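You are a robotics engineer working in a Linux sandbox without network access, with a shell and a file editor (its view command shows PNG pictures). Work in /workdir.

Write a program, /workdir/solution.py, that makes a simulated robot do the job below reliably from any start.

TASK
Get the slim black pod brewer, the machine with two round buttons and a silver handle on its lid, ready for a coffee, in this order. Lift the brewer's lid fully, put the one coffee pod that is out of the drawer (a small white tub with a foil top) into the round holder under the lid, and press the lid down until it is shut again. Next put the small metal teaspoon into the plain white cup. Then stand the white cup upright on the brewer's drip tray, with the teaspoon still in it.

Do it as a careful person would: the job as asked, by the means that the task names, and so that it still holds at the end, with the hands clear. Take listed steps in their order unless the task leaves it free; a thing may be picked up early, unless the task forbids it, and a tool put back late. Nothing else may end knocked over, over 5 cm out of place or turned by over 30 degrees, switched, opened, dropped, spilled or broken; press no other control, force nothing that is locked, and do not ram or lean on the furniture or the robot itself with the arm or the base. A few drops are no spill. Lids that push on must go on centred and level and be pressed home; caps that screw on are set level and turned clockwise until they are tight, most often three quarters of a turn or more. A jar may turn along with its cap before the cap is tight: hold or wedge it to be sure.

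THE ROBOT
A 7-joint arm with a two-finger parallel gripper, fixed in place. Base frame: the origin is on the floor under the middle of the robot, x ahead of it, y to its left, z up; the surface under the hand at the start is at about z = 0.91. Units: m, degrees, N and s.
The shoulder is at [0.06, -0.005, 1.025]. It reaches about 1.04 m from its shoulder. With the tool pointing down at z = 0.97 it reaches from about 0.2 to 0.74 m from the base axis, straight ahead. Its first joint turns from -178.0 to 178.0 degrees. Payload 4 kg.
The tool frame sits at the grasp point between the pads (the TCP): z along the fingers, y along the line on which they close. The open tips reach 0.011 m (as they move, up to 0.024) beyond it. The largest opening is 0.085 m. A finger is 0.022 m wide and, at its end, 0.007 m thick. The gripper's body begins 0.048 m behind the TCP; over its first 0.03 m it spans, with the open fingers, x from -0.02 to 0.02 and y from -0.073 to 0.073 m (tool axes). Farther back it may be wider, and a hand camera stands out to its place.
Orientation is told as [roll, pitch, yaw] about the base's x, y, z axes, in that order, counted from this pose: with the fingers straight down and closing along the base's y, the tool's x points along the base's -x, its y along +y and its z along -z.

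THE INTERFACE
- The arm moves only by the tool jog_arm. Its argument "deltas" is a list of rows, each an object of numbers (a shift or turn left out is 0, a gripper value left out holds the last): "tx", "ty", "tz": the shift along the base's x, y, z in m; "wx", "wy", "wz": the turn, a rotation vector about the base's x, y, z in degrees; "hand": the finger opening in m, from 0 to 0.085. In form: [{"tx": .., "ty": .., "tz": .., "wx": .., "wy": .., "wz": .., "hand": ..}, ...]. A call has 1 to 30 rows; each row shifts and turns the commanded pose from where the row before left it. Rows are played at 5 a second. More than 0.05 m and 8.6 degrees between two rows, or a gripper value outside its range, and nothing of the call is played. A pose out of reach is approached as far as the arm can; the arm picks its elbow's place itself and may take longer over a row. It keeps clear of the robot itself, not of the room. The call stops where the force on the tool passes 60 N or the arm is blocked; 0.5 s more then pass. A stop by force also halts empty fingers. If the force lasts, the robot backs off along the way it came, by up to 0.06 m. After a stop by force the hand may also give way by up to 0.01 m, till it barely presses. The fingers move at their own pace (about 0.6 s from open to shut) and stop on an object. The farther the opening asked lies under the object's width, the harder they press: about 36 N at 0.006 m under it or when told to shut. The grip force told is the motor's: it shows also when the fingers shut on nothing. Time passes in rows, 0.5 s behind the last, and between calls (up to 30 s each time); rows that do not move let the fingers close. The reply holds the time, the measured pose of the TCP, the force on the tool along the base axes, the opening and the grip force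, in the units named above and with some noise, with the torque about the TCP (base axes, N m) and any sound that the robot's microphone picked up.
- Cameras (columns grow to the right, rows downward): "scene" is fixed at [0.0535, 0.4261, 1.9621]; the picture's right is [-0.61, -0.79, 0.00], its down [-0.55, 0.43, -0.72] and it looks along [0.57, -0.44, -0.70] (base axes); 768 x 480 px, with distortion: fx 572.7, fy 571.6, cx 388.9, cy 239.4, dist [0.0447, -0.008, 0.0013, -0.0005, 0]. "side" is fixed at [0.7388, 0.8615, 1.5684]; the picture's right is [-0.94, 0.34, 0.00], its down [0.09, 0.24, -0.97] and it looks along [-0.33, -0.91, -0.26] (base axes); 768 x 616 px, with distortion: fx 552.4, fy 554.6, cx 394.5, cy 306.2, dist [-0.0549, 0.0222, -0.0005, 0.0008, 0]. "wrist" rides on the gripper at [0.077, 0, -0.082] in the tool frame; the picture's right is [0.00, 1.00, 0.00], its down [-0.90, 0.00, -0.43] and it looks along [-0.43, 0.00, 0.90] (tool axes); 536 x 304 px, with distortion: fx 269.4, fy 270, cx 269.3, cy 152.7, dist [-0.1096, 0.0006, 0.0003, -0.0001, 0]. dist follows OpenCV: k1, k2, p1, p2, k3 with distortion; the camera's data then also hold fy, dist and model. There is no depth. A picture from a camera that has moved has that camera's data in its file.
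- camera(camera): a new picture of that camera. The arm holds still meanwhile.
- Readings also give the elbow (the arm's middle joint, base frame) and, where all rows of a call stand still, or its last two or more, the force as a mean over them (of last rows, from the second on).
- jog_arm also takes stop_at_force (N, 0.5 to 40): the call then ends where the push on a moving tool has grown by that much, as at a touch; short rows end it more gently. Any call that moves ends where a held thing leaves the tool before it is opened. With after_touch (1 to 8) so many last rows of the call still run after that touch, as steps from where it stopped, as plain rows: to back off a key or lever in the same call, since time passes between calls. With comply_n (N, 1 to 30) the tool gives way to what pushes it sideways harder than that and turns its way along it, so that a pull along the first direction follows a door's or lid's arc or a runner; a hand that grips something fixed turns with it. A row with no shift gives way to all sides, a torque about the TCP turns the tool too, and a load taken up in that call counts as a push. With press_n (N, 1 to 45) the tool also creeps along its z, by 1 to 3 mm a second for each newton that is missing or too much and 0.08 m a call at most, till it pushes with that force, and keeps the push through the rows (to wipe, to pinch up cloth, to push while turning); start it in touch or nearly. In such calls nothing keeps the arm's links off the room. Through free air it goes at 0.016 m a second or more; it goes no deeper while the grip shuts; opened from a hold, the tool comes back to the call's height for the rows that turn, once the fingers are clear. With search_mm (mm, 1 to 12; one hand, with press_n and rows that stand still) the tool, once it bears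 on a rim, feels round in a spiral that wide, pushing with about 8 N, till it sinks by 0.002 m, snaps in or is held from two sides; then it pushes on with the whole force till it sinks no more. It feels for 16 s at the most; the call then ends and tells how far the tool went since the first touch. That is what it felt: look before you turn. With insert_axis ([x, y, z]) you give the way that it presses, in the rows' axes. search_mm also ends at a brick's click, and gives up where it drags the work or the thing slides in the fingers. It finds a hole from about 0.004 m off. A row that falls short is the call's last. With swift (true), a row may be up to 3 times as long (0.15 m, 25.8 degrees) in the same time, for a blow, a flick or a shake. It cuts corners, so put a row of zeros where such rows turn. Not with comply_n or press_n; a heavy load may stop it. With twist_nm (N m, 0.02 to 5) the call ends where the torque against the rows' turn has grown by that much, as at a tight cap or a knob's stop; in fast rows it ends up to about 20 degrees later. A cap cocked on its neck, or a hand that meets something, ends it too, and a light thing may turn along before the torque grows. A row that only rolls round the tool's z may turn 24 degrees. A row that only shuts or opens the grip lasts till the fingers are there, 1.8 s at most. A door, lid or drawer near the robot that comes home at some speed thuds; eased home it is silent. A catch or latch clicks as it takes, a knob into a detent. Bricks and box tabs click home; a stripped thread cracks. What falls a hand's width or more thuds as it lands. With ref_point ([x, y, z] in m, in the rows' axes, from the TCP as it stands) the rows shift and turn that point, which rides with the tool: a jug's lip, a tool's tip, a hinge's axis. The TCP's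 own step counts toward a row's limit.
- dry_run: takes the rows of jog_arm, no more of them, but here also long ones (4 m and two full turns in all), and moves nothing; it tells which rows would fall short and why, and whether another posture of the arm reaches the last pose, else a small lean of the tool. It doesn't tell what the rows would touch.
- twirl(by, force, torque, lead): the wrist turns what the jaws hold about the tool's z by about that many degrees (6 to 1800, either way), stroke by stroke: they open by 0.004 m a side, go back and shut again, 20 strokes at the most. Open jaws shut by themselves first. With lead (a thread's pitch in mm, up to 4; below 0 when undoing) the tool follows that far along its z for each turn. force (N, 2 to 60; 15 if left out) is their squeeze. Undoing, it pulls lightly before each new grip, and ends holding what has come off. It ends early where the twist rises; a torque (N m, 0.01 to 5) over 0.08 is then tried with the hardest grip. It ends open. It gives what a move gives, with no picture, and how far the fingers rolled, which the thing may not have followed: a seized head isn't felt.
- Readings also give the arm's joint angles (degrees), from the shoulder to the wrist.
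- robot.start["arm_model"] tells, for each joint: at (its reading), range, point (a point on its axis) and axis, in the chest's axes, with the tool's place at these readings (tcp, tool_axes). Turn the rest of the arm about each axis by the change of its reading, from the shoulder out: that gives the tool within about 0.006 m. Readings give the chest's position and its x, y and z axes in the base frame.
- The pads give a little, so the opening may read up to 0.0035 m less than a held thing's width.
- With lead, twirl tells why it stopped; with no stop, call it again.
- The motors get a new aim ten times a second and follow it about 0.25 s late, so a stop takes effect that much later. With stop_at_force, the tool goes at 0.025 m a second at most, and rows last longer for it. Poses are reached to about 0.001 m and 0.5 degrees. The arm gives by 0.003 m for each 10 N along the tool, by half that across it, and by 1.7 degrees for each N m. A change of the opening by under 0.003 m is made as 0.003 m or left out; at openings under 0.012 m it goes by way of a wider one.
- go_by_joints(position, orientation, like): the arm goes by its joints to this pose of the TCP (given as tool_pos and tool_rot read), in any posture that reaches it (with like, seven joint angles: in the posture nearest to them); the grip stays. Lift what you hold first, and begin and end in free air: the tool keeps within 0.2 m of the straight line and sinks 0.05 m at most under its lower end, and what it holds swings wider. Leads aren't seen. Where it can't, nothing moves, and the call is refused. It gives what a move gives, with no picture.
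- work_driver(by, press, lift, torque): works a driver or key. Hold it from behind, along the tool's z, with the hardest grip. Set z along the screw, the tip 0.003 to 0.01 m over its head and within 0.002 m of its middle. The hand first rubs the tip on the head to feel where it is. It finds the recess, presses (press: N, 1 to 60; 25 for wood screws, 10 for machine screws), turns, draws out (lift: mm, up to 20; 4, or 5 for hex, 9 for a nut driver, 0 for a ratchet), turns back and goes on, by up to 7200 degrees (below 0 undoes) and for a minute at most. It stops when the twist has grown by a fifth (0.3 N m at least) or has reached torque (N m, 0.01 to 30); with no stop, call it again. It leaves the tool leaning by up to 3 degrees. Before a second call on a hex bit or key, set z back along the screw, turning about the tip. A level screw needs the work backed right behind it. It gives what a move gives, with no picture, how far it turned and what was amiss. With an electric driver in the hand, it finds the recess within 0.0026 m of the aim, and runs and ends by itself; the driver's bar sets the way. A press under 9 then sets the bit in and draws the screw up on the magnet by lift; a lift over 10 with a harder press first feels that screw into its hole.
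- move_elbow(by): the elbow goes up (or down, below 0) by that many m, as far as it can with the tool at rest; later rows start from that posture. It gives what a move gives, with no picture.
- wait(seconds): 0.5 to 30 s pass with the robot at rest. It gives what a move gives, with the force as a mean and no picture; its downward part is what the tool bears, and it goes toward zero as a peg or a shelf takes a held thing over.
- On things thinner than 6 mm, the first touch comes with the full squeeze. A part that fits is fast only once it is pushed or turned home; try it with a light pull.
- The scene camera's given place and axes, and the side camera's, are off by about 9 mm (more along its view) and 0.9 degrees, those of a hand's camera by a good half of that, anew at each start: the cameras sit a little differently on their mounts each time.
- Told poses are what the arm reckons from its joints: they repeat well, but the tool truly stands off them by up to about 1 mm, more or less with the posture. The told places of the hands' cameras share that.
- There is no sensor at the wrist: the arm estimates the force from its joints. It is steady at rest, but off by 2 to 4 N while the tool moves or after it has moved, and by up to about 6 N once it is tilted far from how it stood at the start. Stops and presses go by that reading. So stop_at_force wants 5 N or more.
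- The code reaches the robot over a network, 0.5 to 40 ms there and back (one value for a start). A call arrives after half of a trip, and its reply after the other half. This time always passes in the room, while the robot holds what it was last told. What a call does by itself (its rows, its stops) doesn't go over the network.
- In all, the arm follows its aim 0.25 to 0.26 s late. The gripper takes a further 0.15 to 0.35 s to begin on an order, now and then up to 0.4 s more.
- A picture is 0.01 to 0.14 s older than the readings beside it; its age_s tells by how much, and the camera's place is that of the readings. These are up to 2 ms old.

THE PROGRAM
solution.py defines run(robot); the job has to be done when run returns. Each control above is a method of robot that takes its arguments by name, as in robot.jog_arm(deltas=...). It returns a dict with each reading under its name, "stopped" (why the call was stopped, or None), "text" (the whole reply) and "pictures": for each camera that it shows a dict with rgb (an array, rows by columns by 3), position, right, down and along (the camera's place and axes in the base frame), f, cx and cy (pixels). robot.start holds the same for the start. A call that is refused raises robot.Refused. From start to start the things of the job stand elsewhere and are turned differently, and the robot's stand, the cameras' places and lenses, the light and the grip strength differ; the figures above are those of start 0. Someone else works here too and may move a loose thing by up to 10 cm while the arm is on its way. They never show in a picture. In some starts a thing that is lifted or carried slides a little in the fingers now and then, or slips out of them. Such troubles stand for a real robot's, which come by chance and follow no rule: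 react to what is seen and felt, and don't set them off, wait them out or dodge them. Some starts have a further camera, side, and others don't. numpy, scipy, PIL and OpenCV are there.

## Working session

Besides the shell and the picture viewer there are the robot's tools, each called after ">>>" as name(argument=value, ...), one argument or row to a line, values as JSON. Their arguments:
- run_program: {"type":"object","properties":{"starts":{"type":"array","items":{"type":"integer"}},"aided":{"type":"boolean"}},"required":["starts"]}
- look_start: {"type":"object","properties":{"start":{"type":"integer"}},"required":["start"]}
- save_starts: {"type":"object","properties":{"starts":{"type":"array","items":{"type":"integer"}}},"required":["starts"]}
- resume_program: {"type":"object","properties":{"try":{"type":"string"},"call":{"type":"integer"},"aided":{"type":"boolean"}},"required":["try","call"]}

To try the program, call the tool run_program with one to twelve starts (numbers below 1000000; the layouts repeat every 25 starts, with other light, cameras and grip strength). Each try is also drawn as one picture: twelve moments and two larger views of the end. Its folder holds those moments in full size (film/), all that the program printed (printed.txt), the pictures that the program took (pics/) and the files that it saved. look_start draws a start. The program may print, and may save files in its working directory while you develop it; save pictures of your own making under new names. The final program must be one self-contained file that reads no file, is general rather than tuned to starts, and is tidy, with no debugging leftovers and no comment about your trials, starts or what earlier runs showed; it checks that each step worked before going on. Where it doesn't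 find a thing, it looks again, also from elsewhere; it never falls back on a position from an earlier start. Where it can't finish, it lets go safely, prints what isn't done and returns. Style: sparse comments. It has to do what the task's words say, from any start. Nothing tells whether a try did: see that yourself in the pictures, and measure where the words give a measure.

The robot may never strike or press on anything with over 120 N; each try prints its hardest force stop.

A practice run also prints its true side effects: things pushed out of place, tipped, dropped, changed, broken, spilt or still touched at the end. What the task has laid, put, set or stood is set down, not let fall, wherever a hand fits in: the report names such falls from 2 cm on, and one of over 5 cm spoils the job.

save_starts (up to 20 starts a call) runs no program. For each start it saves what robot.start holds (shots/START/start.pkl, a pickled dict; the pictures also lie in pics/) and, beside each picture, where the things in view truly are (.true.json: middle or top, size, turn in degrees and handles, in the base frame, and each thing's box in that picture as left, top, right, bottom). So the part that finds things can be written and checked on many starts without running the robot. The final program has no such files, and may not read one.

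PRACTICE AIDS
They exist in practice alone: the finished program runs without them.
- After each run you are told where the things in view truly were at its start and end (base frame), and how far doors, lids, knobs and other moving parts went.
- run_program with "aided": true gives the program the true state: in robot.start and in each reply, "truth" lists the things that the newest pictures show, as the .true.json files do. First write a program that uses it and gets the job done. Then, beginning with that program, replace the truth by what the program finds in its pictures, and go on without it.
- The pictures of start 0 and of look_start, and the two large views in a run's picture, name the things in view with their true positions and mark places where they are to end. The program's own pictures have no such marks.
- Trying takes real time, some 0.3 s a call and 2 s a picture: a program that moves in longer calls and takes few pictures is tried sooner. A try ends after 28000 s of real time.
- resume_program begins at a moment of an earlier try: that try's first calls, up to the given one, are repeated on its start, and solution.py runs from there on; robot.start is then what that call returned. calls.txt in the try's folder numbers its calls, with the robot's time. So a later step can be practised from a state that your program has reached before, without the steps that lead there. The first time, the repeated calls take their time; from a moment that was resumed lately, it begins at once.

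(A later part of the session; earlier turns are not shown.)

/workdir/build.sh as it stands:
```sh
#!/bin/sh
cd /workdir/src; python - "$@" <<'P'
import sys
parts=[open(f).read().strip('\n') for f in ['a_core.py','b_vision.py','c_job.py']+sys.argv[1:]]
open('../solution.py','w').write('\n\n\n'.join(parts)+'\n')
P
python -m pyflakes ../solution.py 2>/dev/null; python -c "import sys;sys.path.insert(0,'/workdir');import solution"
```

View /workdir/runs/026_start201/film.png

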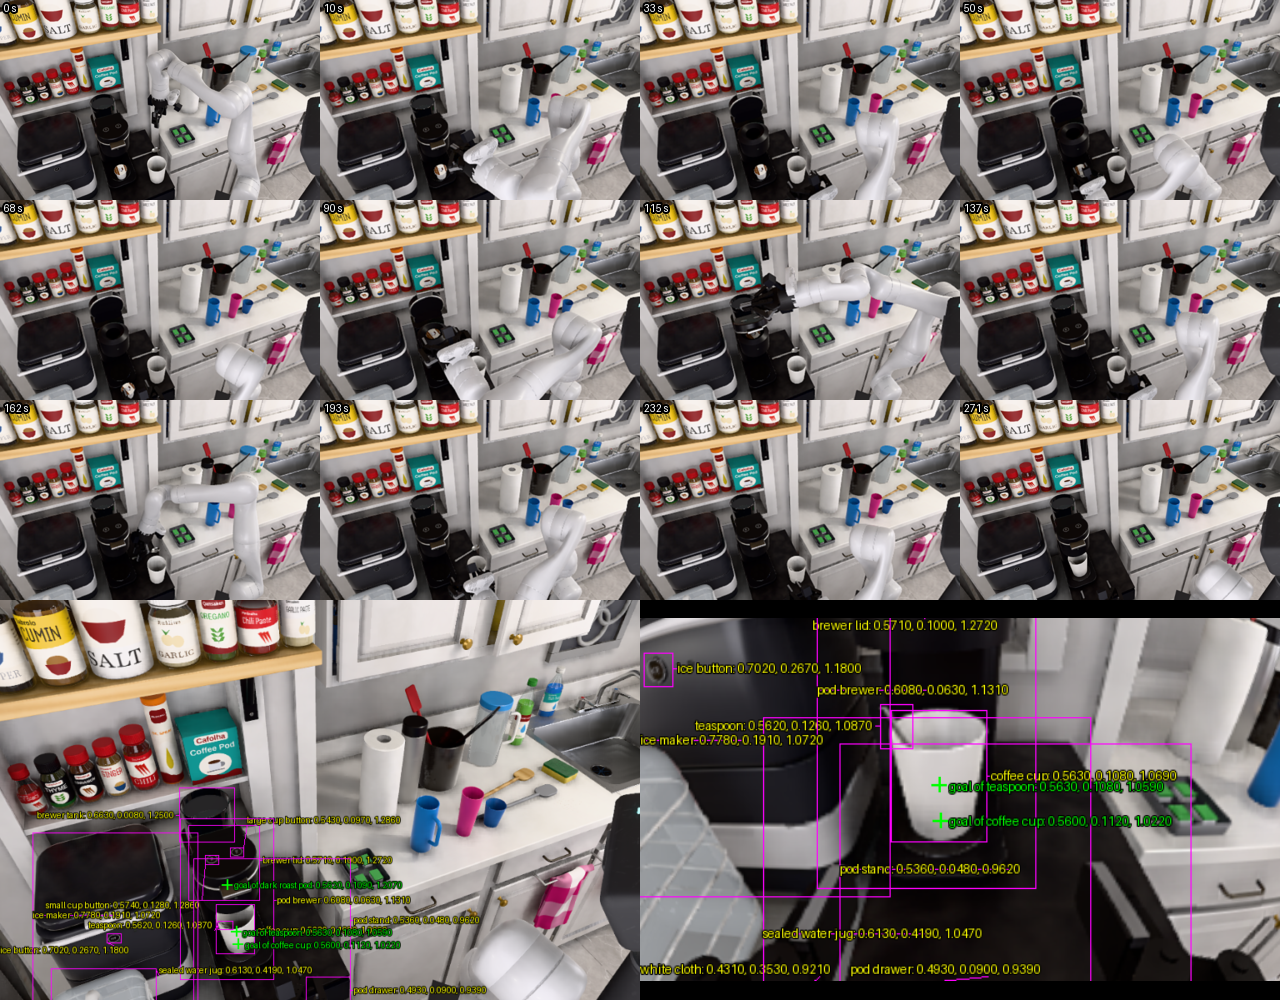

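```bash
cd /workdir && sed -n '/^load_pod/,/^pod_is_in/p' runs/026_start200/log.txt | cut -c1-170 | sed -n 1,30p; for d in runs/026_*; do echo $d $(sed -n '/^cup_is_set/,$p' $d/log.txt | grep cup_contents | awk '{print $3}') / $(grep seated_fit $d/log.txt | awk '{print $3}') / $(grep -E "^    feel" $d/log.txt | sed -E 's/.*jog [0-9.]+ \[([^]]*)\].*/[\1]/' | head -1); done
```

```text
load_pod cpu 2
    follow jog 26.1 [0.25 0.11 0.15] w 0.0851 F [ 3. -0.  3.] q [  72.   25.    0.   98.   66.   99. -127.]  
    pic 6 wrist
    follow jog 27.3 [0.235 0.02  0.125] w 0.0851 F [ 3. -1.  2.] q [  68.   40.    4.   79.   68.  100. -122.]  
    pic 7 wrist
  = spot_tub 0.76 cup([0.148 0.134 0.047] [0. 0. 1.])
  = spot_tub 0.89 pod([ 0.092 -0.001  0.037] [0. 0. 1.])
  = choose plan(0.40 az 5 pitch 11)
    approach jog 30.5 [0.235 0.02  0.125] w 0.0704 F [ 4. -1.  2.] q [  68.   40.    4.   80.   68.  100. -122.]  
    follow jog 31.7 [0.16  0.004 0.073] w 0.0704 F [3. 0. 1.] q [  62.   40.    6.   90.   74.   86. -130.]  
    pic 8 wrist
  = spot_tub 0.193 cup([0.148 0.135 0.047] [0. 0. 1.])
  = spot_tub 0.894 pod([ 0.092 -0.001  0.037] [0. 0. 1.])
    follow jog 34.1 [ 0.097 -0.     0.061] w 0.0704 F [2. 0. 0.] q [  56.   41.    7.   92.   78.   79. -132.]  
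    pic 9 wrist
  = spot_tub 0.0615 cup([ 0.07  -0.106 -0.037] [0. 0. 1.])
  = spot_tub 0.739 pod([ 0.091 -0.     0.037] [0. 0. 1.])
    grip jog 36.2 [ 0.097 -0.     0.062] w 0.0416 F [2. 0. 0.] q [  56.   41.    7.   92.   78.   79. -132.]  
    follow jog 41.6 [0.068 0.001 0.313] w 0.0416 F [ 4. -1.  1.] q [ 53.  26.   9.  68.  76.  83. -93.]  
    feel jog 44.4 [ 0.069 -0.     0.297] w 0.0416 F [ 4. -2.  1.] q [ 54.  27.   9.  71.  76.  83. -96.] stopped in row 11: the force on the tool changed by as much  
  !! load_pod Failed('it does not go into the holder')
    let_go jog 50.0 [0.097 0.001 0.07 ] w 0.0416 F [ 2. -1.  0.] q [  57.   40.   10.   92.   77.   78. -130.]  
    feel jog 52.1 [0.096 0.    0.062] w 0.0416 F [ 2. -0.  2.] q [  57.   41.   10.   92.   77.   78. -132.] stopped in row 8: the force on the tool changed by as much a 
    let_go jog 53.1 [0.097 0.001 0.062] w 0.0504 F [ 2. -1.  1.] q [  57.   41.   10.   92.   77.   78. -132.]  
    let_go jog 54.5 [0.176 0.007 0.077] w 0.0504 F [4. 0. 1.] q [  65.   40.    8.   90.   72.   86. -130.]  
pod_is_in cpu 6
load_pod cpu 6
    follow jog 60.4 [0.251 0.11  0.15 ] w 0.0851 F [ 4. -1. -2.] q [  76.   25.    4.   98.   64.   98. -127.]  
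    pic 11 wrist
    follow jog 61.7 [0.234 0.02  0.125] w 0.0851 F [ 3. -0.  2.] q [  70.   40.    8.   79.   66.   98. -121.]  
runs/026_start200 0.00354 / -0.049 -0.0501 0.703 / [ 0.069 -0. 0.297]
runs/026_start201 0.009 / -0.0566 -0.0429 0.717 / [0.07 0. 0.265]
runs/026_start202 0 0.00343 / -0.0335 0.696 / [0.07 0.001 0.266]
runs/026_start203 0.00212 / -0.0473 -0.0635 0.721 / [0.07 0. 0.265]
runs/026_start204 0.0174 / -0.0338 0.709 / [0.07 0. 0.264]
runs/026_start205 0.00143 0.0503 / -0.053 0.709 / [0.071 0. 0.265]
runs/026_start206 0 0.00119 0.00993 / -0.0495 0.713 / [0.07 0. 0.265]
runs/026_start207 0.0249 / -0.0587 0.704 / [ 0.07 -0. 0.264]
runs/026_start208 0 0.00481 / -0.072 0.697 / [0.07 0.001 0.264]
runs/026_start209 0.00212 / -0.0727 0.724 / [0.071 0.001 0.265]
```

```bash
cd /workdir && ./build.sh && wc -l solution.py && tail -8 solution.py && grep -n -E "open\(|truth|pickle|json|import os|import sys" solution.py; grep -n "#" solution.py; cp solution.py dev/solution_v3.py
```

```text
1413 solution.py
                 ("stand the cup on the drip tray", self.set_cup, self.cup_is_set)]
        while steps and self.achieve(*steps[0][1:]):
            steps.pop(0)
        print("Not done: " + ", ".join(step[0] for step in steps) if steps else "The brewer is ready.")


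def run(robot):
    Job(robot).work()
20:# Brewer frame: origin under its middle, x out of its front, z up.
30:# Space round the brewer that the arm stays out of: x, y and z ranges, and the radius of rounded corners.
804:# Places in the brewer's frame from which the hand looks: x, y, z, azimuth, pitch.
814:# The same for looking down into the cup, from the middle of its mouth.
827:# The tool's poses on its way to a thing and as it grips, the thing's frame then, and the finger openings.
```

>>> run_program(
  starts=[310,311,312,313,314,315,316,317,318,319,320,321],
)

```text
start 310: the program ran to its end; ended at 212 s after 122 calls; force stops 0; side effects: none; picture: runs/027_start310/film.png
truly, at the start (base frame, m): brewer lid middle [0.571, 0.1, 1.272], turned to 0.0 degrees (shut 0.0, open 80.0); dark roast pod middle [0.544, 0.127, 1.043], turned 135.0 degrees; teaspoon middle [0.502, -0.021, 1.007], turned 135.0 degrees; coffee cup middle [0.41, 0.071, 1.053], turned 135.0 degrees; brewer's drip tray top [0.56, 0.112, 1.022], turned 135.0 degrees; pod brewer middle [0.608, 0.064, 1.131], turned -135.0 degrees; dishwasher tablet middle [0.397, -0.225, 0.922], turned 135.0 degrees; pod stand middle [0.536, 0.048, 0.962], turned -135.0 degrees; dishwasher tablet middle [0.44, -0.267, 0.922], turned 135.0 degrees; tablet tray middle [0.403, -0.262, 0.922], turned 135.0 degrees; brewer tank middle [0.663, 0.008, 1.25], turned -135.0 degrees; dishwasher tablet middle [0.366, -0.256, 0.922], turned 135.0 degrees; dishwasher tablet middle [0.409, -0.298, 0.922], turned 135.0 degrees; large cup button middle [0.543, 0.098, 1.286], slid to -0.0 (shut 0.0, open 0.002); pod drawer middle [0.493, 0.09, 0.939], slid to 0.0 (shut 0.0, open 0.25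); coffee pod box middle [0.727, -0.122, 1.332], turned -135.0 degrees
truly, at the end (base frame, m): brewer lid middle [0.571, 0.1, 1.272], turned to -0.0 degrees (shut 0.0, open 80.0); dark roast pod middle [0.562, 0.111, 1.229], turned 139.0 degrees; brewer top [0.562, 0.109, 1.207], turned -135.0 degrees; teaspoon middle [0.564, 0.126, 1.087], turned 180.0 degrees; coffee cup middle [0.564, 0.108, 1.069], turned 155.0 degrees; brewer's drip tray top [0.56, 0.112, 1.022], turned 135.0 degrees; large cup button middle [0.543, 0.097, 1.286], slid to -0.0 (shut 0.0, open 0.002); small cup button middle [0.574, 0.129, 1.286], slid to -0.0 (shut 0.0, open 0.002); pod drawer middle [0.493, 0.09, 0.939], slid to 0.0 (shut 0.0, open 0.25); white cloth middle [0.431, 0.353, 0.921], its own corners [[0.406, 0.457, 0.921], [0.406, 0.456, 0.923], [0.516, 0.292, 0.923], [0.518, 0.293, 0.921]], 58% lying open; pod stand middle [0.536, 0.048, 0.962], turned -135.0 degrees; pod brewer middle [0.608, 0.063, 1.131], turned -135.0 degrees; ice button middle [0.702, 0.267, 1.18], slid to -0.0 (shut 0.0, open 0.002); sealed water jug middle [0.613, 0.419, 1.047], turned -135.0 degrees; brewer tank middle [0.663, 0.008, 1.25], turned -135.0 degrees; ice maker middle [0.778, 0.191, 1.072], turned -135.0 degrees
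truly, parts that move: brewer lid turns from 0 (shut) to 80 (open) degrees: 0 at the start, 0 to 80 on the way, -0 at the end; large cup button slides from 0 (shut) to 2 (open) mm: -0 at the start, -0 to -0 on the way, -0 at the end; pod drawer slides from 0 (shut) to 250 (open) mm: 0 at the start, 0 to 0 on the way, 0 at the end; small cup button slides from 0 (shut) to 2 (open) mm: -0 at the start, -0 to -0 on the way, -0 at the end; ice button slides from 0 (shut) to 2 (open) mm: -0 at the start, -0 to -0 on the way, -0 at the end; ice maker lid turns from 0 (shut) to 85 (open) degrees: -0 at the start, -0 to -0 on the way, -0 at the end; dishwasher start button slides from 0 (shut) to 2 (open) mm: -0 at the start, -0 to -0 on the way, -0 at the end
The brewer is ready.

start 311: the program ran to its end; ended at 248 s after 150 calls; force stops 0; side effects: none; picture: runs/027_start311/film.png
truly, at the start (base frame, m): brewer lid middle [0.483, 0.425, 1.272], turned to 0.0 degrees (shut 0.0, open 80.0); dark roast pod middle [0.445, 0.425, 1.043], turned -180.0 degrees; teaspoon middle [0.52, 0.29, 1.007], turned -180.0 degrees; coffee cup middle [0.39, 0.29, 1.053], turned 180.0 degrees; brewer's drip tray top [0.467, 0.425, 1.022], turned 180.0 degrees; dishwasher tablet middle [0.59, 0.072, 0.922], turned -180.0 degrees; dishwasher tablet middle [0.59, 0.028, 0.922], turned -180.0 degrees; tablet tray middle [0.62, 0.05, 0.922], turned -180.0 degrees; dishwasher tablet middle [0.65, 0.072, 0.922], turned -180.0 degrees; dishwasher tablet middle [0.65, 0.028, 0.922], turned -180.0 degrees; decaf pod middle [0.37, 0.292, 0.95], turned -100.0 degrees; blue tumbler middle [0.629, -0.15, 0.992], turned 180.0 degrees; pod stand middle [0.495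, 0.363, 0.962], turned -90.0 degrees; pod drawer middle [0.435, 0.362, 0.939], slid to 0.0 (shut 0.0, open 0.25); pod brewer middle [0.535, 0.425, 1.131], turned -90.0 degrees; hazelnut pod middle [0.37, 0.362, 0.95], turned -140.0 degrees
truly, at the end (base frame, m): brewer lid middle [0.483, 0.425, 1.272], turned to -0.0 degrees (shut 0.0, open 80.0); dark roast pod middle [0.47, 0.426, 1.229], turned -175.0 degrees; teaspoon middle [0.462, 0.442, 1.088], turned -161.0 degrees; coffee cup middle [0.471, 0.425, 1.069], turned -162.0 degrees; brewer's drip tray top [0.467, 0.425, 1.022], turned 180.0 degrees; small cup button middle [0.465, 0.447, 1.286], slid to -0.0 (shut 0.0, open 0.002); large cup button middle [0.465, 0.403, 1.286], slid to -0.0 (shut 0.0, open 0.002); pod brewer middle [0.535, 0.425, 1.131], turned -90.0 degrees; ice button middle [0.458, 0.635, 1.18], slid to -0.0 (shut 0.0, open 0.002); hazelnut pod middle [0.37, 0.362, 0.95], turned -140.0 degrees; dark roast pod middle [0.438, 0.432, 0.95], turned -60.0 degrees; pod drawer middle [0.435, 0.362, 0.939], slid to 0.0 (shut 0.0, open 0.25); pod stand middle [0.495, 0.363, 0.962], turned -90.0 degrees; brewer tank middle [0.613, 0.425, 1.25], turned -90.0 degrees; decaf pod middle [0.37, 0.292, 0.95], turned -100.0 degrees; sealed water jug middle [0.287, 0.68, 1.047], turned -90.0 degrees
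truly, parts that move: brewer lid turns from 0 (shut) to 80 (open) degrees: 0 at the start, 0 to 80 on the way, -0 at the end; pod drawer slides from 0 (shut) to 250 (open) mm: 0 at the start, 0 to 0 on the way, 0 at the end; large cup button slides from 0 (shut) to 2 (open) mm: -0 at the start, -0 to -0 on the way, -0 at the end; small cup button slides from 0 (shut) to 2 (open) mm: -0 at the start, -0 to -0 on the way, -0 at the end; ice button slides from 0 (shut) to 2 (open) mm: -0 at the start, -0 to -0 on the way, -0 at the end; ice maker lid turns from 0 (shut) to 85 (open) degrees: -0 at the start, -0 to -0 on the way, -0 at the end
put spoon: stopped in row 9: the held thing left the tool; the commanded pose is now the measured one
The brewer is ready.

start 312: the program ran to its end; ended at 165 s after 99 calls; force stops 0; side effects: none; picture: runs/027_start312/film.png
truly, at the start (base frame, m): brewer lid middle [0.642, 0.171, 1.272], turned to 0.0 degrees (shut 0.0, open 80.0); dark roast pod middle [0.615, 0.198, 1.043], turned 135.0 degrees; teaspoon middle [0.573, 0.049, 1.007], turned 135.0 degrees; coffee cup middle [0.481, 0.141, 1.053], turned 135.0 degrees; brewer's drip tray top [0.631, 0.182, 1.022], turned 135.0 degrees; dishwasher tablet middle [0.468, -0.154, 0.922], turned 135.0 degrees; dishwasher tablet middle [0.511, -0.197, 0.922], turned 135.0 degrees; dishwasher tablet middle [0.437, -0.185, 0.922], turned 135.0 degrees; tablet tray middle [0.474, -0.191, 0.922], turned 135.0 degrees; dishwasher tablet middle [0.479, -0.228, 0.922], turned 135.0 degrees; pod stand middle [0.606, 0.118, 0.962], turned -135.0 degrees; pod brewer middle [0.679, 0.134, 1.131], turned -135.0 degrees; blue tumbler middle [0.339,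 -0.339, 0.992], turned 135.0 degrees; brewer tank middle [0.734, 0.079, 1.25], turned -135.0 degrees; pod drawer middle [0.564, 0.161, 0.939], slid to 0.0 (shut 0.0, open 0.25); large cup button middle [0.614, 0.168, 1.286], slid to -0.0 (shut 0.0, open 0.002)
truly, at the end (base frame, m): brewer lid middle [0.642, 0.171, 1.272], turned to -0.0 degrees (shut 0.0, open 80.0); dark roast pod middle [0.633, 0.18, 1.229], turned 134.0 degrees; brewer top [0.633, 0.18, 1.207], turned -135.0 degrees; teaspoon middle [0.638, 0.196, 1.087], turned 166.0 degrees; coffee cup middle [0.634, 0.178, 1.069], turned 136.0 degrees; brewer's drip tray top [0.631, 0.182, 1.022], turned 135.0 degrees; large cup button middle [0.614, 0.168, 1.286], slid to -0.0 (shut 0.0, open 0.002); small cup button middle [0.645, 0.199, 1.286], slid to -0.0 (shut 0.0, open 0.002); pod drawer middle [0.564, 0.161, 0.939], slid to 0.0 (shut 0.0, open 0.25); white cloth middle [0.502, 0.423, 0.921], its own corners [[0.477, 0.528, 0.921], [0.477, 0.527, 0.923], [0.586, 0.363, 0.923], [0.589, 0.364, 0.921]], 58% lying open; pod stand middle [0.606, 0.118, 0.962], turned -135.0 degrees; pod brewer middle [0.679, 0.134, 1.131], turned -135.0 degrees; ice button middle [0.773, 0.337, 1.18], slid to -0.0 (shut 0.0, open 0.002); sealed water jug middle [0.684, 0.49, 1.047], turned -135.0 degrees; brewer tank middle [0.734, 0.079, 1.25], turned -135.0 degrees; ice maker middle [0.849, 0.262, 1.072], turned -135.0 degrees
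truly, parts that move: brewer lid turns from 0 (shut) to 80 (open) degrees: 0 at the start, 0 to 80 on the way, -0 at the end; pod drawer slides from 0 (shut) to 250 (open) mm: 0 at the start, 0 to 0 on the way, 0 at the end; large cup button slides from 0 (shut) to 2 (open) mm: -0 at the start, -0 to -0 on the way, -0 at the end; small cup button slides from 0 (shut) to 2 (open) mm: -0 at the start, -0 to -0 on the way, -0 at the end; ice button slides from 0 (shut) to 2 (open) mm: -0 at the start, -0 to -0 on the way, -0 at the end; ice maker lid turns from 0 (shut) to 85 (open) degrees: -0 at the start, -0 to -0 on the way, -0 at the end
The brewer is ready.

start 313: the program ran to its end; ended at 205 s after 120 calls; force stops 0; side effects: none; picture: runs/027_start313/film.png
truly, at the start (base frame, m): brewer lid middle [0.571, 0.1, 1.272], turned to 0.0 degrees (shut 0.0, open 80.0); dark roast pod middle [0.544, 0.127, 1.043], turned 135.0 degrees; teaspoon middle [0.502, -0.021, 1.007], turned 135.0 degrees; coffee cup middle [0.41, 0.071, 1.053], turned 135.0 degrees; brewer's drip tray top [0.56, 0.112, 1.022], turned 135.0 degrees; pod brewer middle [0.608, 0.064, 1.131], turned -135.0 degrees; dishwasher tablet middle [0.397, -0.225, 0.922], turned 135.0 degrees; pod stand middle [0.536, 0.048, 0.962], turned -135.0 degrees; dishwasher tablet middle [0.44, -0.267, 0.922], turned 135.0 degrees; tablet tray middle [0.403, -0.262, 0.922], turned 135.0 degrees; brewer tank middle [0.663, 0.008, 1.25], turned -135.0 degrees; dishwasher tablet middle [0.366, -0.256, 0.922], turned 135.0 degrees; dishwasher tablet middle [0.409, -0.298, 0.922], turned 135.0 degrees; large cup button middle [0.543, 0.098, 1.286], slid to -0.0 (shut 0.0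, open 0.002); pod drawer middle [0.493, 0.09, 0.939], slid to 0.0 (shut 0.0, open 0.25); decaf pod middle [0.397, 0.086, 0.95], turned -145.0 degrees
truly, at the end (base frame, m): brewer lid middle [0.571, 0.1, 1.272], turned to -0.0 degrees (shut 0.0, open 80.0); dark roast pod middle [0.562, 0.109, 1.229], turned 139.0 degrees; brewer top [0.562, 0.11, 1.207], turned -135.0 degrees; teaspoon middle [0.563, 0.127, 1.088], turned 175.0 degrees; coffee cup middle [0.563, 0.109, 1.069], turned 145.0 degrees; brewer's drip tray top [0.56, 0.112, 1.022], turned 135.0 degrees; hazelnut pod middle [0.447, 0.136, 0.95], turned 175.0 degrees; decaf pod middle [0.397, 0.086, 0.95], turned -145.0 degrees; large cup button middle [0.543, 0.098, 1.286], slid to -0.0 (shut 0.0, open 0.002); dark roast pod middle [0.544, 0.137, 0.95], turned -105.0 degrees; small cup button middle [0.574, 0.129, 1.286], slid to -0.0 (shut 0.0, open 0.002); pod drawer middle [0.493, 0.09, 0.939], slid to 0.0 (shut 0.0, open 0.25); white cloth middle [0.431, 0.353, 0.921], its own corners [[0.406, 0.457, 0.921], [0.406, 0.456, 0.923], [0.516, 0.292, 0.923], [0.518, 0.293, 0.921]], 58% lying open; pod stand middle [0.536, 0.048, 0.962], turned -135.0 degrees; pod brewer middle [0.608, 0.064, 1.131], turned -135.0 degrees; ice button middle [0.702, 0.267, 1.18], slid to -0.0 (shut 0.0, open 0.002)
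truly, parts that move: brewer lid turns from 0 (shut) to 80 (open) degrees: 0 at the start, 0 to 80 on the way, -0 at the end; large cup button slides from 0 (shut) to 2 (open) mm: -0 at the start, -0 to -0 on the way, -0 at the end; pod drawer slides from 0 (shut) to 250 (open) mm: 0 at the start, 0 to 0 on the way, 0 at the end; small cup button slides from 0 (shut) to 2 (open) mm: -0 at the start, -0 to -0 on the way, -0 at the end; ice button slides from 0 (shut) to 2 (open) mm: -0 at the start, -0 to -0 on the way, -0 at the end; ice maker lid turns from 0 (shut) to 85 (open) degrees: -0 at the start, -0 to -0 on the way, -0 at the end
The brewer is ready.

start 314: the program ran to its end; ended at 204 s after 120 calls; force stops 0; side effects: none; picture: runs/027_start314/film.png
truly, at the start (base frame, m): brewer lid middle [0.483, 0.425, 1.272], turned to 0.0 degrees (shut 0.0, open 80.0); dark roast pod middle [0.445, 0.425, 1.043], turned -180.0 degrees; teaspoon middle [0.52, 0.29, 1.007], turned -180.0 degrees; coffee cup middle [0.39, 0.29, 1.053], turned 180.0 degrees; brewer's drip tray top [0.467, 0.425, 1.022], turned 180.0 degrees; dishwasher tablet middle [0.59, 0.072, 0.922], turned -180.0 degrees; dishwasher tablet middle [0.59, 0.028, 0.922], turned -180.0 degrees; tablet tray middle [0.62, 0.05, 0.922], turned -180.0 degrees; dishwasher tablet middle [0.65, 0.072, 0.922], turned -180.0 degrees; dishwasher tablet middle [0.65, 0.028, 0.922], turned -180.0 degrees; blue tumbler middle [0.629, -0.15, 0.992], turned 180.0 degrees; pod stand middle [0.495, 0.363, 0.962], turned -90.0 degrees; pod drawer middle [0.435, 0.362, 0.939], slid to 0.0 (shut 0.0, open 0.25); pod brewer middle [0.535, 0.425, 1.131], turned -90.0 degrees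; large cup button middle [0.465, 0.403, 1.286], slid to -0.0 (shut 0.0, open 0.002); brewer tank middle [0.613, 0.425, 1.25], turned -90.0 degrees
truly, at the end (base frame, m): brewer lid middle [0.483, 0.425, 1.272], turned to -0.0 degrees (shut 0.0, open 80.0); dark roast pod middle [0.47, 0.425, 1.229], turned -180.0 degrees; teaspoon middle [0.467, 0.446, 1.089], turned -167.0 degrees; coffee cup middle [0.471, 0.425, 1.069], turned -163.0 degrees; brewer's drip tray top [0.467, 0.426, 1.022], turned 180.0 degrees; small cup button middle [0.465, 0.447, 1.286], slid to -0.0 (shut 0.0, open 0.002); large cup button middle [0.465, 0.403, 1.286], slid to -0.0 (shut 0.0, open 0.002); pod brewer middle [0.535, 0.425, 1.131], turned -90.0 degrees; ice button middle [0.458, 0.635, 1.18], slid to -0.0 (shut 0.0, open 0.002); pod drawer middle [0.435, 0.362, 0.939], slid to 0.0 (shut 0.0, open 0.25); pod stand middle [0.495, 0.363, 0.962], turned -90.0 degrees; brewer tank middle [0.613, 0.425, 1.25], turned -90.0 degrees; sealed water jug middle [0.287, 0.68, 1.047], turned -90.0 degrees; ice maker lid middle [0.562, 0.635, 1.241], turned to -0.0 degrees (shut 0.0, open 85.0); white cloth middle [0.205, 0.504, 0.921], its own corners [[0.114, 0.56, 0.921], [0.115, 0.559, 0.923], [0.308, 0.522, 0.923], [0.309, 0.523, 0.921]], 58% lying open; ice maker middle [0.565, 0.635, 1.072], turned -90.0 degrees
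truly, parts that move: brewer lid turns from 0 (shut) to 80 (open) degrees: 0 at the start, 0 to 80 on the way, -0 at the end; pod drawer slides from 0 (shut) to 250 (open) mm: 0 at the start, 0 to 0 on the way, 0 at the end; large cup button slides from 0 (shut) to 2 (open) mm: -0 at the start, -0 to -0 on the way, -0 at the end; small cup button slides from 0 (shut) to 2 (open) mm: -0 at the start, -0 to -0 on the way, -0 at the end; ice button slides from 0 (shut) to 2 (open) mm: -0 at the start, -0 to -0 on the way, -0 at the end; ice maker lid turns from 0 (shut) to 85 (open) degrees: -0 at the start, -0 to -0 on the way, -0 at the end
The brewer is ready.

start 315: the program ran to its end; ended at 168 s after 99 calls; force stops 0; side effects: none; picture: runs/027_start315/film.png
truly, at the start (base frame, m): brewer lid middle [0.642, 0.171, 1.272], turned to 0.0 degrees (shut 0.0, open 80.0); dark roast pod middle [0.615, 0.198, 1.043], turned 135.0 degrees; teaspoon middle [0.573, 0.049, 1.007], turned 135.0 degrees; coffee cup middle [0.481, 0.141, 1.053], turned 135.0 degrees; brewer's drip tray top [0.631, 0.182, 1.022], turned 135.0 degrees; dishwasher tablet middle [0.468, -0.154, 0.922], turned 135.0 degrees; dishwasher tablet middle [0.511, -0.197, 0.922], turned 135.0 degrees; dishwasher tablet middle [0.437, -0.185, 0.922], turned 135.0 degrees; tablet tray middle [0.474, -0.191, 0.922], turned 135.0 degrees; dishwasher tablet middle [0.479, -0.228, 0.922], turned 135.0 degrees; pod stand middle [0.606, 0.118, 0.962], turned -135.0 degrees; pod brewer middle [0.679, 0.134, 1.131], turned -135.0 degrees; decaf pod middle [0.468, 0.157, 0.95], turned -145.0 degrees; blue tumbler middle [0.339, -0.339, 0.992], turned 135.0 degrees; brewer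 tank middle [0.734, 0.079, 1.25], turned -135.0 degrees; pod drawer middle [0.564, 0.161, 0.939], slid to 0.0 (shut 0.0, open 0.25)
truly, at the end (base frame, m): brewer lid middle [0.642, 0.171, 1.272], turned to -0.0 degrees (shut 0.0, open 80.0); dark roast pod middle [0.634, 0.181, 1.229], turned 142.0 degrees; brewer top [0.633, 0.18, 1.207], turned -135.0 degrees; teaspoon middle [0.634, 0.198, 1.088], turned 172.0 degrees; coffee cup middle [0.633, 0.179, 1.069], turned 136.0 degrees; brewer's drip tray top [0.631, 0.183, 1.022], turned 135.0 degrees; hazelnut pod middle [0.518, 0.206, 0.95], turned 175.0 degrees; decaf pod middle [0.468, 0.157, 0.95], turned -145.0 degrees; large cup button middle [0.614, 0.168, 1.286], slid to -0.0 (shut 0.0, open 0.002); small cup button middle [0.645, 0.199, 1.286], slid to -0.0 (shut 0.0, open 0.002); pod drawer middle [0.564, 0.161, 0.939], slid to 0.0 (shut 0.0, open 0.25); white cloth middle [0.502, 0.423, 0.921], its own corners [[0.477, 0.528, 0.921], [0.477, 0.527, 0.923], [0.586, 0.363, 0.923], [0.589, 0.364, 0.921]], 58% lying open; pod stand middle [0.606, 0.118, 0.962], turned -135.0 degrees; pod brewer middle [0.679, 0.134, 1.131], turned -135.0 degrees; ice button middle [0.773, 0.337, 1.18], slid to -0.0 (shut 0.0, open 0.002); sealed water jug middle [0.684, 0.49, 1.047], turned -135.0 degrees
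truly, parts that move: brewer lid turns from 0 (shut) to 80 (open) degrees: 0 at the start, 0 to 80 on the way, -0 at the end; pod drawer slides from 0 (shut) to 250 (open) mm: 0 at the start, 0 to 0 on the way, 0 at the end; large cup button slides from 0 (shut) to 2 (open) mm: -0 at the start, -0 to -0 on the way, -0 at the end; small cup button slides from 0 (shut) to 2 (open) mm: -0 at the start, -0 to -0 on the way, -0 at the end; ice button slides from 0 (shut) to 2 (open) mm: -0 at the start, -0 to -0 on the way, -0 at the end; ice maker lid turns from 0 (shut) to 85 (open) degrees: -0 at the start, -0 to -0 on the way, -0 at the end
The brewer is ready.

start 316: the program ran to its end; ended at 208 s after 119 calls; force stops 0; side effects: none; picture: runs/027_start316/film.png
truly, at the start (base frame, m): brewer lid middle [0.571, 0.1, 1.272], turned to 0.0 degrees (shut 0.0, open 80.0); dark roast pod middle [0.544, 0.127, 1.043], turned 135.0 degrees; teaspoon middle [0.502, -0.021, 1.007], turned 135.0 degrees; coffee cup middle [0.41, 0.071, 1.053], turned 135.0 degrees; brewer's drip tray top [0.56, 0.112, 1.022], turned 135.0 degrees; pod brewer middle [0.608, 0.064, 1.131], turned -135.0 degrees; dishwasher tablet middle [0.397, -0.225, 0.922], turned 135.0 degrees; pod stand middle [0.536, 0.048, 0.962], turned -135.0 degrees; dishwasher tablet middle [0.44, -0.267, 0.922], turned 135.0 degrees; tablet tray middle [0.403, -0.262, 0.922], turned 135.0 degrees; brewer tank middle [0.663, 0.008, 1.25], turned -135.0 degrees; dishwasher tablet middle [0.366, -0.256, 0.922], turned 135.0 degrees; dishwasher tablet middle [0.409, -0.298, 0.922], turned 135.0 degrees; large cup button middle [0.543, 0.098, 1.286], slid to -0.0 (shut 0.0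, open 0.002); pod drawer middle [0.493, 0.09, 0.939], slid to 0.0 (shut 0.0, open 0.25); coffee pod box middle [0.727, -0.122, 1.332], turned -135.0 degrees
truly, at the end (base frame, m): brewer lid middle [0.571, 0.1, 1.272], turned to -0.0 degrees (shut 0.0, open 80.0); dark roast pod middle [0.563, 0.11, 1.229], turned 143.0 degrees; brewer top [0.562, 0.11, 1.207], turned -135.0 degrees; teaspoon middle [0.557, 0.125, 1.087], turned -173.0 degrees; coffee cup middle [0.563, 0.109, 1.069], turned 152.0 degrees; brewer's drip tray top [0.56, 0.112, 1.022], turned 135.0 degrees; large cup button middle [0.543, 0.098, 1.286], slid to -0.0 (shut 0.0, open 0.002); small cup button middle [0.574, 0.129, 1.286], slid to -0.0 (shut 0.0, open 0.002); pod drawer middle [0.493, 0.09, 0.939], slid to 0.0 (shut 0.0, open 0.25); white cloth middle [0.431, 0.353, 0.921], its own corners [[0.406, 0.457, 0.921], [0.406, 0.456, 0.923], [0.516, 0.292, 0.923], [0.518, 0.293, 0.921]], 58% lying open; pod stand middle [0.536, 0.048, 0.962], turned -135.0 degrees; pod brewer middle [0.608, 0.064, 1.131], turned -135.0 degrees; ice button middle [0.702, 0.267, 1.18], slid to -0.0 (shut 0.0, open 0.002); sealed water jug middle [0.613, 0.419, 1.047], turned -135.0 degrees; brewer tank middle [0.663, 0.009, 1.25], turned -135.0 degrees; ice maker middle [0.778, 0.191, 1.072], turned -135.0 degrees
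truly, parts that move: brewer lid turns from 0 (shut) to 80 (open) degrees: 0 at the start, 0 to 80 on the way, -0 at the end; large cup button slides from 0 (shut) to 2 (open) mm: -0 at the start, -0 to -0 on the way, -0 at the end; pod drawer slides from 0 (shut) to 250 (open) mm: 0 at the start, 0 to 0 on the way, 0 at the end; small cup button slides from 0 (shut) to 2 (open) mm: -0 at the start, -0 to -0 on the way, -0 at the end; ice button slides from 0 (shut) to 2 (open) mm: -0 at the start, -0 to -0 on the way, -0 at the end; ice maker lid turns from 0 (shut) to 85 (open) degrees: -0 at the start, -0 to -0 on the way, -0 at the end
The brewer is ready.

start 317: the program ran to its end; ended at 259 s after 153 calls; force stops 0; side effects: none; picture: runs/027_start317/film.png
truly, at the start (base frame, m): brewer lid middle [0.483, 0.425, 1.272], turned to 0.0 degrees (shut 0.0, open 80.0); dark roast pod middle [0.445, 0.425, 1.043], turned -180.0 degrees; teaspoon middle [0.52, 0.29, 1.007], turned -180.0 degrees; coffee cup middle [0.39, 0.29, 1.053], turned 180.0 degrees; brewer's drip tray top [0.467, 0.425, 1.022], turned 180.0 degrees; dishwasher tablet middle [0.59, 0.072, 0.922], turned -180.0 degrees; dishwasher tablet middle [0.59, 0.028, 0.922], turned -180.0 degrees; tablet tray middle [0.62, 0.05, 0.922], turned -180.0 degrees; dishwasher tablet middle [0.65, 0.072, 0.922], turned -180.0 degrees; dishwasher tablet middle [0.65, 0.028, 0.922], turned -180.0 degrees; blue tumbler middle [0.629, -0.15, 0.992], turned 180.0 degrees; pod stand middle [0.495, 0.363, 0.962], turned -90.0 degrees; pod drawer middle [0.435, 0.362, 0.939], slid to 0.0 (shut 0.0, open 0.25); pod brewer middle [0.535, 0.425, 1.131], turned -90.0 degrees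; large cup button middle [0.465, 0.403, 1.286], slid to -0.0 (shut 0.0, open 0.002); brewer tank middle [0.613, 0.425, 1.25], turned -90.0 degrees
truly, at the end (base frame, m): brewer lid middle [0.483, 0.425, 1.272], turned to -0.0 degrees (shut 0.0, open 80.0); dark roast pod middle [0.471, 0.424, 1.229], turned -166.0 degrees; teaspoon middle [0.461, 0.441, 1.087], turned -159.0 degrees; coffee cup middle [0.471, 0.426, 1.069], turned -164.0 degrees; brewer's drip tray top [0.467, 0.425, 1.022], turned 180.0 degrees; small cup button middle [0.465, 0.447, 1.286], slid to -0.0 (shut 0.0, open 0.002); large cup button middle [0.465, 0.403, 1.286], slid to -0.0 (shut 0.0, open 0.002); pod brewer middle [0.535, 0.425, 1.131], turned -90.0 degrees; ice button middle [0.458, 0.635, 1.18], slid to -0.0 (shut 0.0, open 0.002); pod drawer middle [0.435, 0.362, 0.939], slid to 0.0 (shut 0.0, open 0.25); pod stand middle [0.495, 0.362, 0.962], turned -90.0 degrees; brewer tank middle [0.613, 0.425, 1.25], turned -90.0 degrees; sealed water jug middle [0.287, 0.68, 1.047], turned -90.0 degrees; ice maker lid middle [0.562, 0.635, 1.241], turned to -0.0 degrees (shut 0.0, open 85.0); white cloth middle [0.205, 0.504, 0.921], its own corners [[0.114, 0.56, 0.921], [0.115, 0.559, 0.923], [0.308, 0.522, 0.923], [0.309, 0.523, 0.921]], 58% lying open; ice maker middle [0.565, 0.635, 1.072], turned -90.0 degrees
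truly, parts that move: brewer lid turns from 0 (shut) to 80 (open) degrees: 0 at the start, 0 to 80 on the way, -0 at the end; pod drawer slides from 0 (shut) to 250 (open) mm: 0 at the start, 0 to 0 on the way, 0 at the end; large cup button slides from 0 (shut) to 2 (open) mm: -0 at the start, -0 to -0 on the way, -0 at the end; small cup button slides from 0 (shut) to 2 (open) mm: -0 at the start, -0 to -0 on the way, -0 at the end; ice button slides from 0 (shut) to 2 (open) mm: -0 at the start, -0 to -0 on the way, -0 at the end; ice maker lid turns from 0 (shut) to 85 (open) degrees: -0 at the start, -0 to -0 on the way, -0 at the end
put spoon: stopped in row 7: the held thing left the tool; the commanded pose is now the measured one
The brewer is ready.

start 318: the program ran to its end; ended at 170 s after 103 calls; force stops 0; side effects: none; picture: runs/027_start318/film.png
truly, at the start (base frame, m): brewer lid middle [0.642, 0.171, 1.272], turned to 0.0 degrees (shut 0.0, open 80.0); dark roast pod middle [0.615, 0.198, 1.043], turned 135.0 degrees; teaspoon middle [0.573, 0.049, 1.007], turned 135.0 degrees; coffee cup middle [0.481, 0.141, 1.053], turned 135.0 degrees; brewer's drip tray top [0.631, 0.182, 1.022], turned 135.0 degrees; dishwasher tablet middle [0.468, -0.154, 0.922], turned 135.0 degrees; dishwasher tablet middle [0.511, -0.197, 0.922], turned 135.0 degrees; dishwasher tablet middle [0.437, -0.185, 0.922], turned 135.0 degrees; tablet tray middle [0.474, -0.191, 0.922], turned 135.0 degrees; dishwasher tablet middle [0.479, -0.228, 0.922], turned 135.0 degrees; pod stand middle [0.606, 0.118, 0.962], turned -135.0 degrees; pod brewer middle [0.679, 0.134, 1.131], turned -135.0 degrees; decaf pod middle [0.468, 0.157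, 0.95], turned -145.0 degrees; blue tumbler middle [0.339, -0.339, 0.992], turned 135.0 degrees; brewer tank middle [0.734, 0.079, 1.25], turned -135.0 degrees; pod drawer middle [0.564, 0.161, 0.939], slid to 0.0 (shut 0.0, open 0.25)
truly, at the end (base frame, m): brewer lid middle [0.642, 0.171, 1.272], turned to -0.0 degrees (shut 0.0, open 80.0); dark roast pod middle [0.633, 0.18, 1.229], turned 143.0 degrees; teaspoon middle [0.642, 0.198, 1.088], turned 161.0 degrees; coffee cup middle [0.635, 0.18, 1.069], turned 136.0 degrees; brewer's drip tray top [0.631, 0.183, 1.022], turned 135.0 degrees; small cup button middle [0.645, 0.2, 1.286], slid to -0.0 (shut 0.0, open 0.002); large cup button middle [0.614, 0.168, 1.286], slid to -0.0 (shut 0.0, open 0.002); pod brewer middle [0.679, 0.134, 1.131], turned -135.0 degrees; ice button middle [0.773, 0.337, 1.18], slid to -0.0 (shut 0.0, open 0.002); hazelnut pod middle [0.518, 0.206, 0.95], turned 175.0 degrees; pod drawer middle [0.564, 0.161, 0.939], slid to 0.0 (shut 0.0, open 0.25); pod stand middle [0.606, 0.118, 0.962], turned -135.0 degrees; brewer tank middle [0.734, 0.079, 1.25], turned -135.0 degrees; decaf pod middle [0.468, 0.157, 0.95], turned -145.0 degrees; sealed water jug middle [0.684, 0.49, 1.047], turned -135.0 degrees; ice maker lid middle [0.846, 0.264, 1.241], turned to -0.0 degrees (shut 0.0, open 85.0)
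truly, parts that move: brewer lid turns from 0 (shut) to 80 (open) degrees: 0 at the start, 0 to 80 on the way, -0 at the end; pod drawer slides from 0 (shut) to 250 (open) mm: 0 at the start, 0 to 0 on the way, 0 at the end; large cup button slides from 0 (shut) to 2 (open) mm: -0 at the start, -0 to -0 on the way, -0 at the end; small cup button slides from 0 (shut) to 2 (open) mm: -0 at the start, -0 to -0 on the way, -0 at the end; ice button slides from 0 (shut) to 2 (open) mm: -0 at the start, -0 to -0 on the way, -0 at the end; ice maker lid turns from 0 (shut) to 85 (open) degrees: -0 at the start, -0 to -0 on the way, -0 at the end
The brewer is ready.

start 319: the program ran to its end; ended at 215 s after 123 calls; force stops 0; side effects: none; picture: runs/027_start319/film.png
truly, at the start (base frame, m): brewer lid middle [0.571, 0.1, 1.272], turned to 0.0 degrees (shut 0.0, open 80.0); dark roast pod middle [0.544, 0.127, 1.043], turned 135.0 degrees; teaspoon middle [0.502, -0.021, 1.007], turned 135.0 degrees; coffee cup middle [0.41, 0.071, 1.053], turned 135.0 degrees; brewer's drip tray top [0.56, 0.112, 1.022], turned 135.0 degrees; pod brewer middle [0.608, 0.064, 1.131], turned -135.0 degrees; dishwasher tablet middle [0.397, -0.225, 0.922], turned 135.0 degrees; pod stand middle [0.536, 0.048, 0.962], turned -135.0 degrees; dishwasher tablet middle [0.44, -0.267, 0.922], turned 135.0 degrees; tablet tray middle [0.403, -0.262, 0.922], turned 135.0 degrees; brewer tank middle [0.663, 0.008, 1.25], turned -135.0 degrees; dishwasher tablet middle [0.366, -0.256, 0.922], turned 135.0 degrees; dishwasher tablet middle [0.409, -0.298, 0.922], turned 135.0 degrees; large cup button middle [0.543, 0.098, 1.286], slid to -0.0 (shut 0.0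, open 0.002); pod drawer middle [0.493, 0.09, 0.939], slid to 0.0 (shut 0.0, open 0.25); coffee pod box middle [0.727, -0.122, 1.332], turned -135.0 degrees
truly, at the end (base frame, m): brewer lid middle [0.571, 0.101, 1.272], turned to -0.0 degrees (shut 0.0, open 80.0); dark roast pod middle [0.562, 0.11, 1.229], turned 144.0 degrees; brewer top [0.562, 0.11, 1.207], turned -135.0 degrees; teaspoon middle [0.564, 0.129, 1.088], turned -180.0 degrees; coffee cup middle [0.563, 0.11, 1.069], turned 152.0 degrees; brewer's drip tray top [0.56, 0.112, 1.022], turned 135.0 degrees; large cup button middle [0.543, 0.098, 1.286], slid to -0.0 (shut 0.0, open 0.002); small cup button middle [0.574, 0.129, 1.286], slid to -0.0 (shut 0.0, open 0.002); pod drawer middle [0.493, 0.09, 0.939], slid to 0.0 (shut 0.0, open 0.25); white cloth middle [0.431, 0.353, 0.921], its own corners [[0.406, 0.457, 0.921], [0.406, 0.456, 0.923], [0.516, 0.292, 0.923], [0.518, 0.293, 0.921]], 58% lying open; pod stand middle [0.536, 0.048, 0.962], turned -135.0 degrees; pod brewer middle [0.608, 0.064, 1.131], turned -135.0 degrees; ice button middle [0.702, 0.267, 1.18], slid to -0.0 (shut 0.0, open 0.002); sealed water jug middle [0.613, 0.419, 1.047], turned -135.0 degrees; brewer tank middle [0.663, 0.009, 1.25], turned -135.0 degrees; ice maker middle [0.778, 0.191, 1.072], turned -135.0 degrees
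truly, parts that move: brewer lid turns from 0 (shut) to 80 (open) degrees: 0 at the start, 0 to 80 on the way, -0 at the end; large cup button slides from 0 (shut) to 2 (open) mm: -0 at the start, -0 to -0 on the way, -0 at the end; pod drawer slides from 0 (shut) to 250 (open) mm: 0 at the start, 0 to 0 on the way, 0 at the end; small cup button slides from 0 (shut) to 2 (open) mm: -0 at the start, -0 to -0 on the way, -0 at the end; ice button slides from 0 (shut) to 2 (open) mm: -0 at the start, -0 to -0 on the way, -0 at the end; ice maker lid turns from 0 (shut) to 85 (open) degrees: -0 at the start, -0 to -0 on the way, -0 at the end
The brewer is ready.

start 320: the program ran to its end; ended at 200 s after 116 calls; force stops 0; side effects: none; picture: runs/027_start320/film.png
truly, at the start (base frame, m): brewer lid middle [0.483, 0.425, 1.272], turned to 0.0 degrees (shut 0.0, open 80.0); dark roast pod middle [0.445, 0.425, 1.043], turned -180.0 degrees; teaspoon middle [0.52, 0.29, 1.007], turned -180.0 degrees; coffee cup middle [0.39, 0.29, 1.053], turned 180.0 degrees; brewer's drip tray top [0.467, 0.425, 1.022], turned 180.0 degrees; dishwasher tablet middle [0.59, 0.072, 0.922], turned -180.0 degrees; dishwasher tablet middle [0.59, 0.028, 0.922], turned -180.0 degrees; tablet tray middle [0.62, 0.05, 0.922], turned -180.0 degrees; dishwasher tablet middle [0.65, 0.072, 0.922], turned -180.0 degrees; dishwasher tablet middle [0.65, 0.028, 0.922], turned -180.0 degrees; decaf pod middle [0.37, 0.292, 0.95], turned -100.0 degrees; blue tumbler middle [0.629, -0.15, 0.992], turned 180.0 degrees; pod stand middle [0.495, 0.363, 0.962], turned -90.0 degrees; pod drawer middle [0.435, 0.362, 0.939], slid to 0.0 (shut 0.0, open 0.25);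 pod brewer middle [0.535, 0.425, 1.131], turned -90.0 degrees; hazelnut pod middle [0.37, 0.362, 0.95], turned -140.0 degrees
truly, at the end (base frame, m): brewer lid middle [0.483, 0.425, 1.272], turned to -0.0 degrees (shut 0.0, open 80.0); dark roast pod middle [0.47, 0.425, 1.229], turned -168.0 degrees; teaspoon middle [0.463, 0.441, 1.087], turned -159.0 degrees; coffee cup middle [0.472, 0.426, 1.069], turned -162.0 degrees; brewer's drip tray top [0.467, 0.425, 1.022], turned 180.0 degrees; small cup button middle [0.465, 0.447, 1.286], slid to -0.0 (shut 0.0, open 0.002); large cup button middle [0.465, 0.403, 1.286], slid to -0.0 (shut 0.0, open 0.002); pod brewer middle [0.535, 0.425, 1.131], turned -90.0 degrees; ice button middle [0.458, 0.635, 1.18], slid to -0.0 (shut 0.0, open 0.002); hazelnut pod middle [0.37, 0.362, 0.95], turned -140.0 degrees; pod drawer middle [0.435, 0.362, 0.939], slid to 0.0 (shut 0.0, open 0.25); pod stand middle [0.495, 0.363, 0.962], turned -90.0 degrees; brewer tank middle [0.613, 0.425, 1.25], turned -90.0 degrees; decaf pod middle [0.37, 0.292, 0.95], turned -100.0 degrees; sealed water jug middle [0.287, 0.68, 1.047], turned -90.0 degrees; ice maker lid middle [0.562, 0.635, 1.241], turned to -0.0 degrees (shut 0.0, open 85.0)
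truly, parts that move: brewer lid turns from 0 (shut) to 80 (open) degrees: 0 at the start, 0 to 80 on the way, -0 at the end; pod drawer slides from 0 (shut) to 250 (open) mm: 0 at the start, 0 to 0 on the way, 0 at the end; large cup button slides from 0 (shut) to 2 (open) mm: -0 at the start, -0 to -0 on the way, -0 at the end; small cup button slides from 0 (shut) to 2 (open) mm: -0 at the start, -0 to -0 on the way, -0 at the end; ice button slides from 0 (shut) to 2 (open) mm: -0 at the start, -0 to -0 on the way, -0 at the end; ice maker lid turns from 0 (shut) to 85 (open) degrees: -0 at the start, -0 to -0 on the way, -0 at the end
The brewer is ready.

start 321: the program ran to its end; ended at 203 s after 118 calls; force stops 0; side effects: none; picture: runs/027_start321/film.png
truly, at the start (base frame, m): brewer lid middle [0.483, 0.425, 1.272], turned to 0.0 degrees (shut 0.0, open 80.0); dark roast pod middle [0.445, 0.425, 1.043], turned -180.0 degrees; teaspoon middle [0.52, 0.29, 1.007], turned -180.0 degrees; coffee cup middle [0.39, 0.29, 1.053], turned 180.0 degrees; brewer's drip tray top [0.467, 0.425, 1.022], turned 180.0 degrees; dishwasher tablet middle [0.59, 0.072, 0.922], turned -180.0 degrees; dishwasher tablet middle [0.59, 0.028, 0.922], turned -180.0 degrees; tablet tray middle [0.62, 0.05, 0.922], turned -180.0 degrees; dishwasher tablet middle [0.65, 0.072, 0.922], turned -180.0 degrees; dishwasher tablet middle [0.65, 0.028, 0.922], turned -180.0 degrees; blue tumbler middle [0.629, -0.15, 0.992], turned 180.0 degrees; pod stand middle [0.495, 0.363, 0.962], turned -90.0 degrees; pod drawer middle [0.435, 0.362, 0.939], slid to 0.0 (shut 0.0, open 0.25); pod brewer middle [0.535, 0.425, 1.131], turned -90.0 degrees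; large cup button middle [0.465, 0.403, 1.286], slid to -0.0 (shut 0.0, open 0.002); brewer tank middle [0.613, 0.425, 1.25], turned -90.0 degrees
truly, at the end (base frame, m): brewer lid middle [0.483, 0.425, 1.272], turned to -0.0 degrees (shut 0.0, open 80.0); dark roast pod middle [0.47, 0.424, 1.229], turned -175.0 degrees; teaspoon middle [0.464, 0.441, 1.087], turned -162.0 degrees; coffee cup middle [0.471, 0.425, 1.069], turned -163.0 degrees; brewer's drip tray top [0.467, 0.425, 1.022], turned 180.0 degrees; small cup button middle [0.465, 0.447, 1.286], slid to -0.0 (shut 0.0, open 0.002); large cup button middle [0.465, 0.403, 1.286], slid to -0.0 (shut 0.0, open 0.002); pod brewer middle [0.535, 0.425, 1.131], turned -90.0 degrees; ice button middle [0.458, 0.635, 1.18], slid to -0.0 (shut 0.0, open 0.002); pod drawer middle [0.435, 0.362, 0.939], slid to 0.0 (shut 0.0, open 0.25); pod stand middle [0.495, 0.362, 0.962], turned -90.0 degrees; brewer tank middle [0.613, 0.425, 1.25], turned -90.0 degrees; sealed water jug middle [0.287, 0.68, 1.047], turned -90.0 degrees; ice maker lid middle [0.562, 0.635, 1.241], turned to -0.0 degrees (shut 0.0, open 85.0); white cloth middle [0.205, 0.504, 0.921], its own corners [[0.114, 0.56, 0.921], [0.115, 0.559, 0.923], [0.308, 0.522, 0.923], [0.309, 0.523, 0.921]], 58% lying open; ice maker middle [0.565, 0.635, 1.072], turned -90.0 degrees
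truly, parts that move: brewer lid turns from 0 (shut) to 80 (open) degrees: 0 at the start, 0 to 80 on the way, -0 at the end; pod drawer slides from 0 (shut) to 250 (open) mm: 0 at the start, 0 to 0 on the way, 0 at the end; large cup button slides from 0 (shut) to 2 (open) mm: -0 at the start, -0 to -0 on the way, -0 at the end; small cup button slides from 0 (shut) to 2 (open) mm: -0 at the start, -0 to -0 on the way, -0 at the end; ice button slides from 0 (shut) to 2 (open) mm: -0 at the start, -0 to -0 on the way, -0 at the end; ice maker lid turns from 0 (shut) to 85 (open) degrees: -0 at the start, -0 to -0 on the way, -0 at the end
The brewer is ready.
```

```bash
cd /workdir && ls runs/027_start317/film | head -20 && python - <<'P'
import glob,cv2,numpy as np
ims=[]
for d in sorted(glob.glob('runs/027_*')):
    f=sorted(glob.glob(d+'/pics/*wrist.png'))[-1]
    im=cv2.resize(cv2.imread(f),None,fx=.75,fy=.75,interpolation=cv2.INTER_AREA)
    im=(255*(im/255.)**.75).astype(np.uint8)
    cv2.putText(im,d[-3:],(4,16),0,.6,(0,255,0),2);ims.append(cv2.resize(im,(402,228)))
cv2.imwrite('v/m.png',np.vstack([np.hstack(ims[k:k+4]) for k in range(0,12,4)]))
P
cat runs/027_*/printed.txt | sort | uniq -c; cmp solution.py runs/027_start321/solution.py && echo same
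```

```text
00_0s.png
01_13s.png
02_30s.png
03_51s.png
04_69s.png
05_88s.png
06_108s.png
07_135s.png
08_160s.png
09_193s.png
10_233s.png
11_259s.png
     12 The brewer is ready.
      1 put spoon: stopped in row 7: the held thing left the tool; the commanded pose is now the measured one
      1 put spoon: stopped in row 9: the held thing left the tool; the commanded pose is now the measured one
same
```

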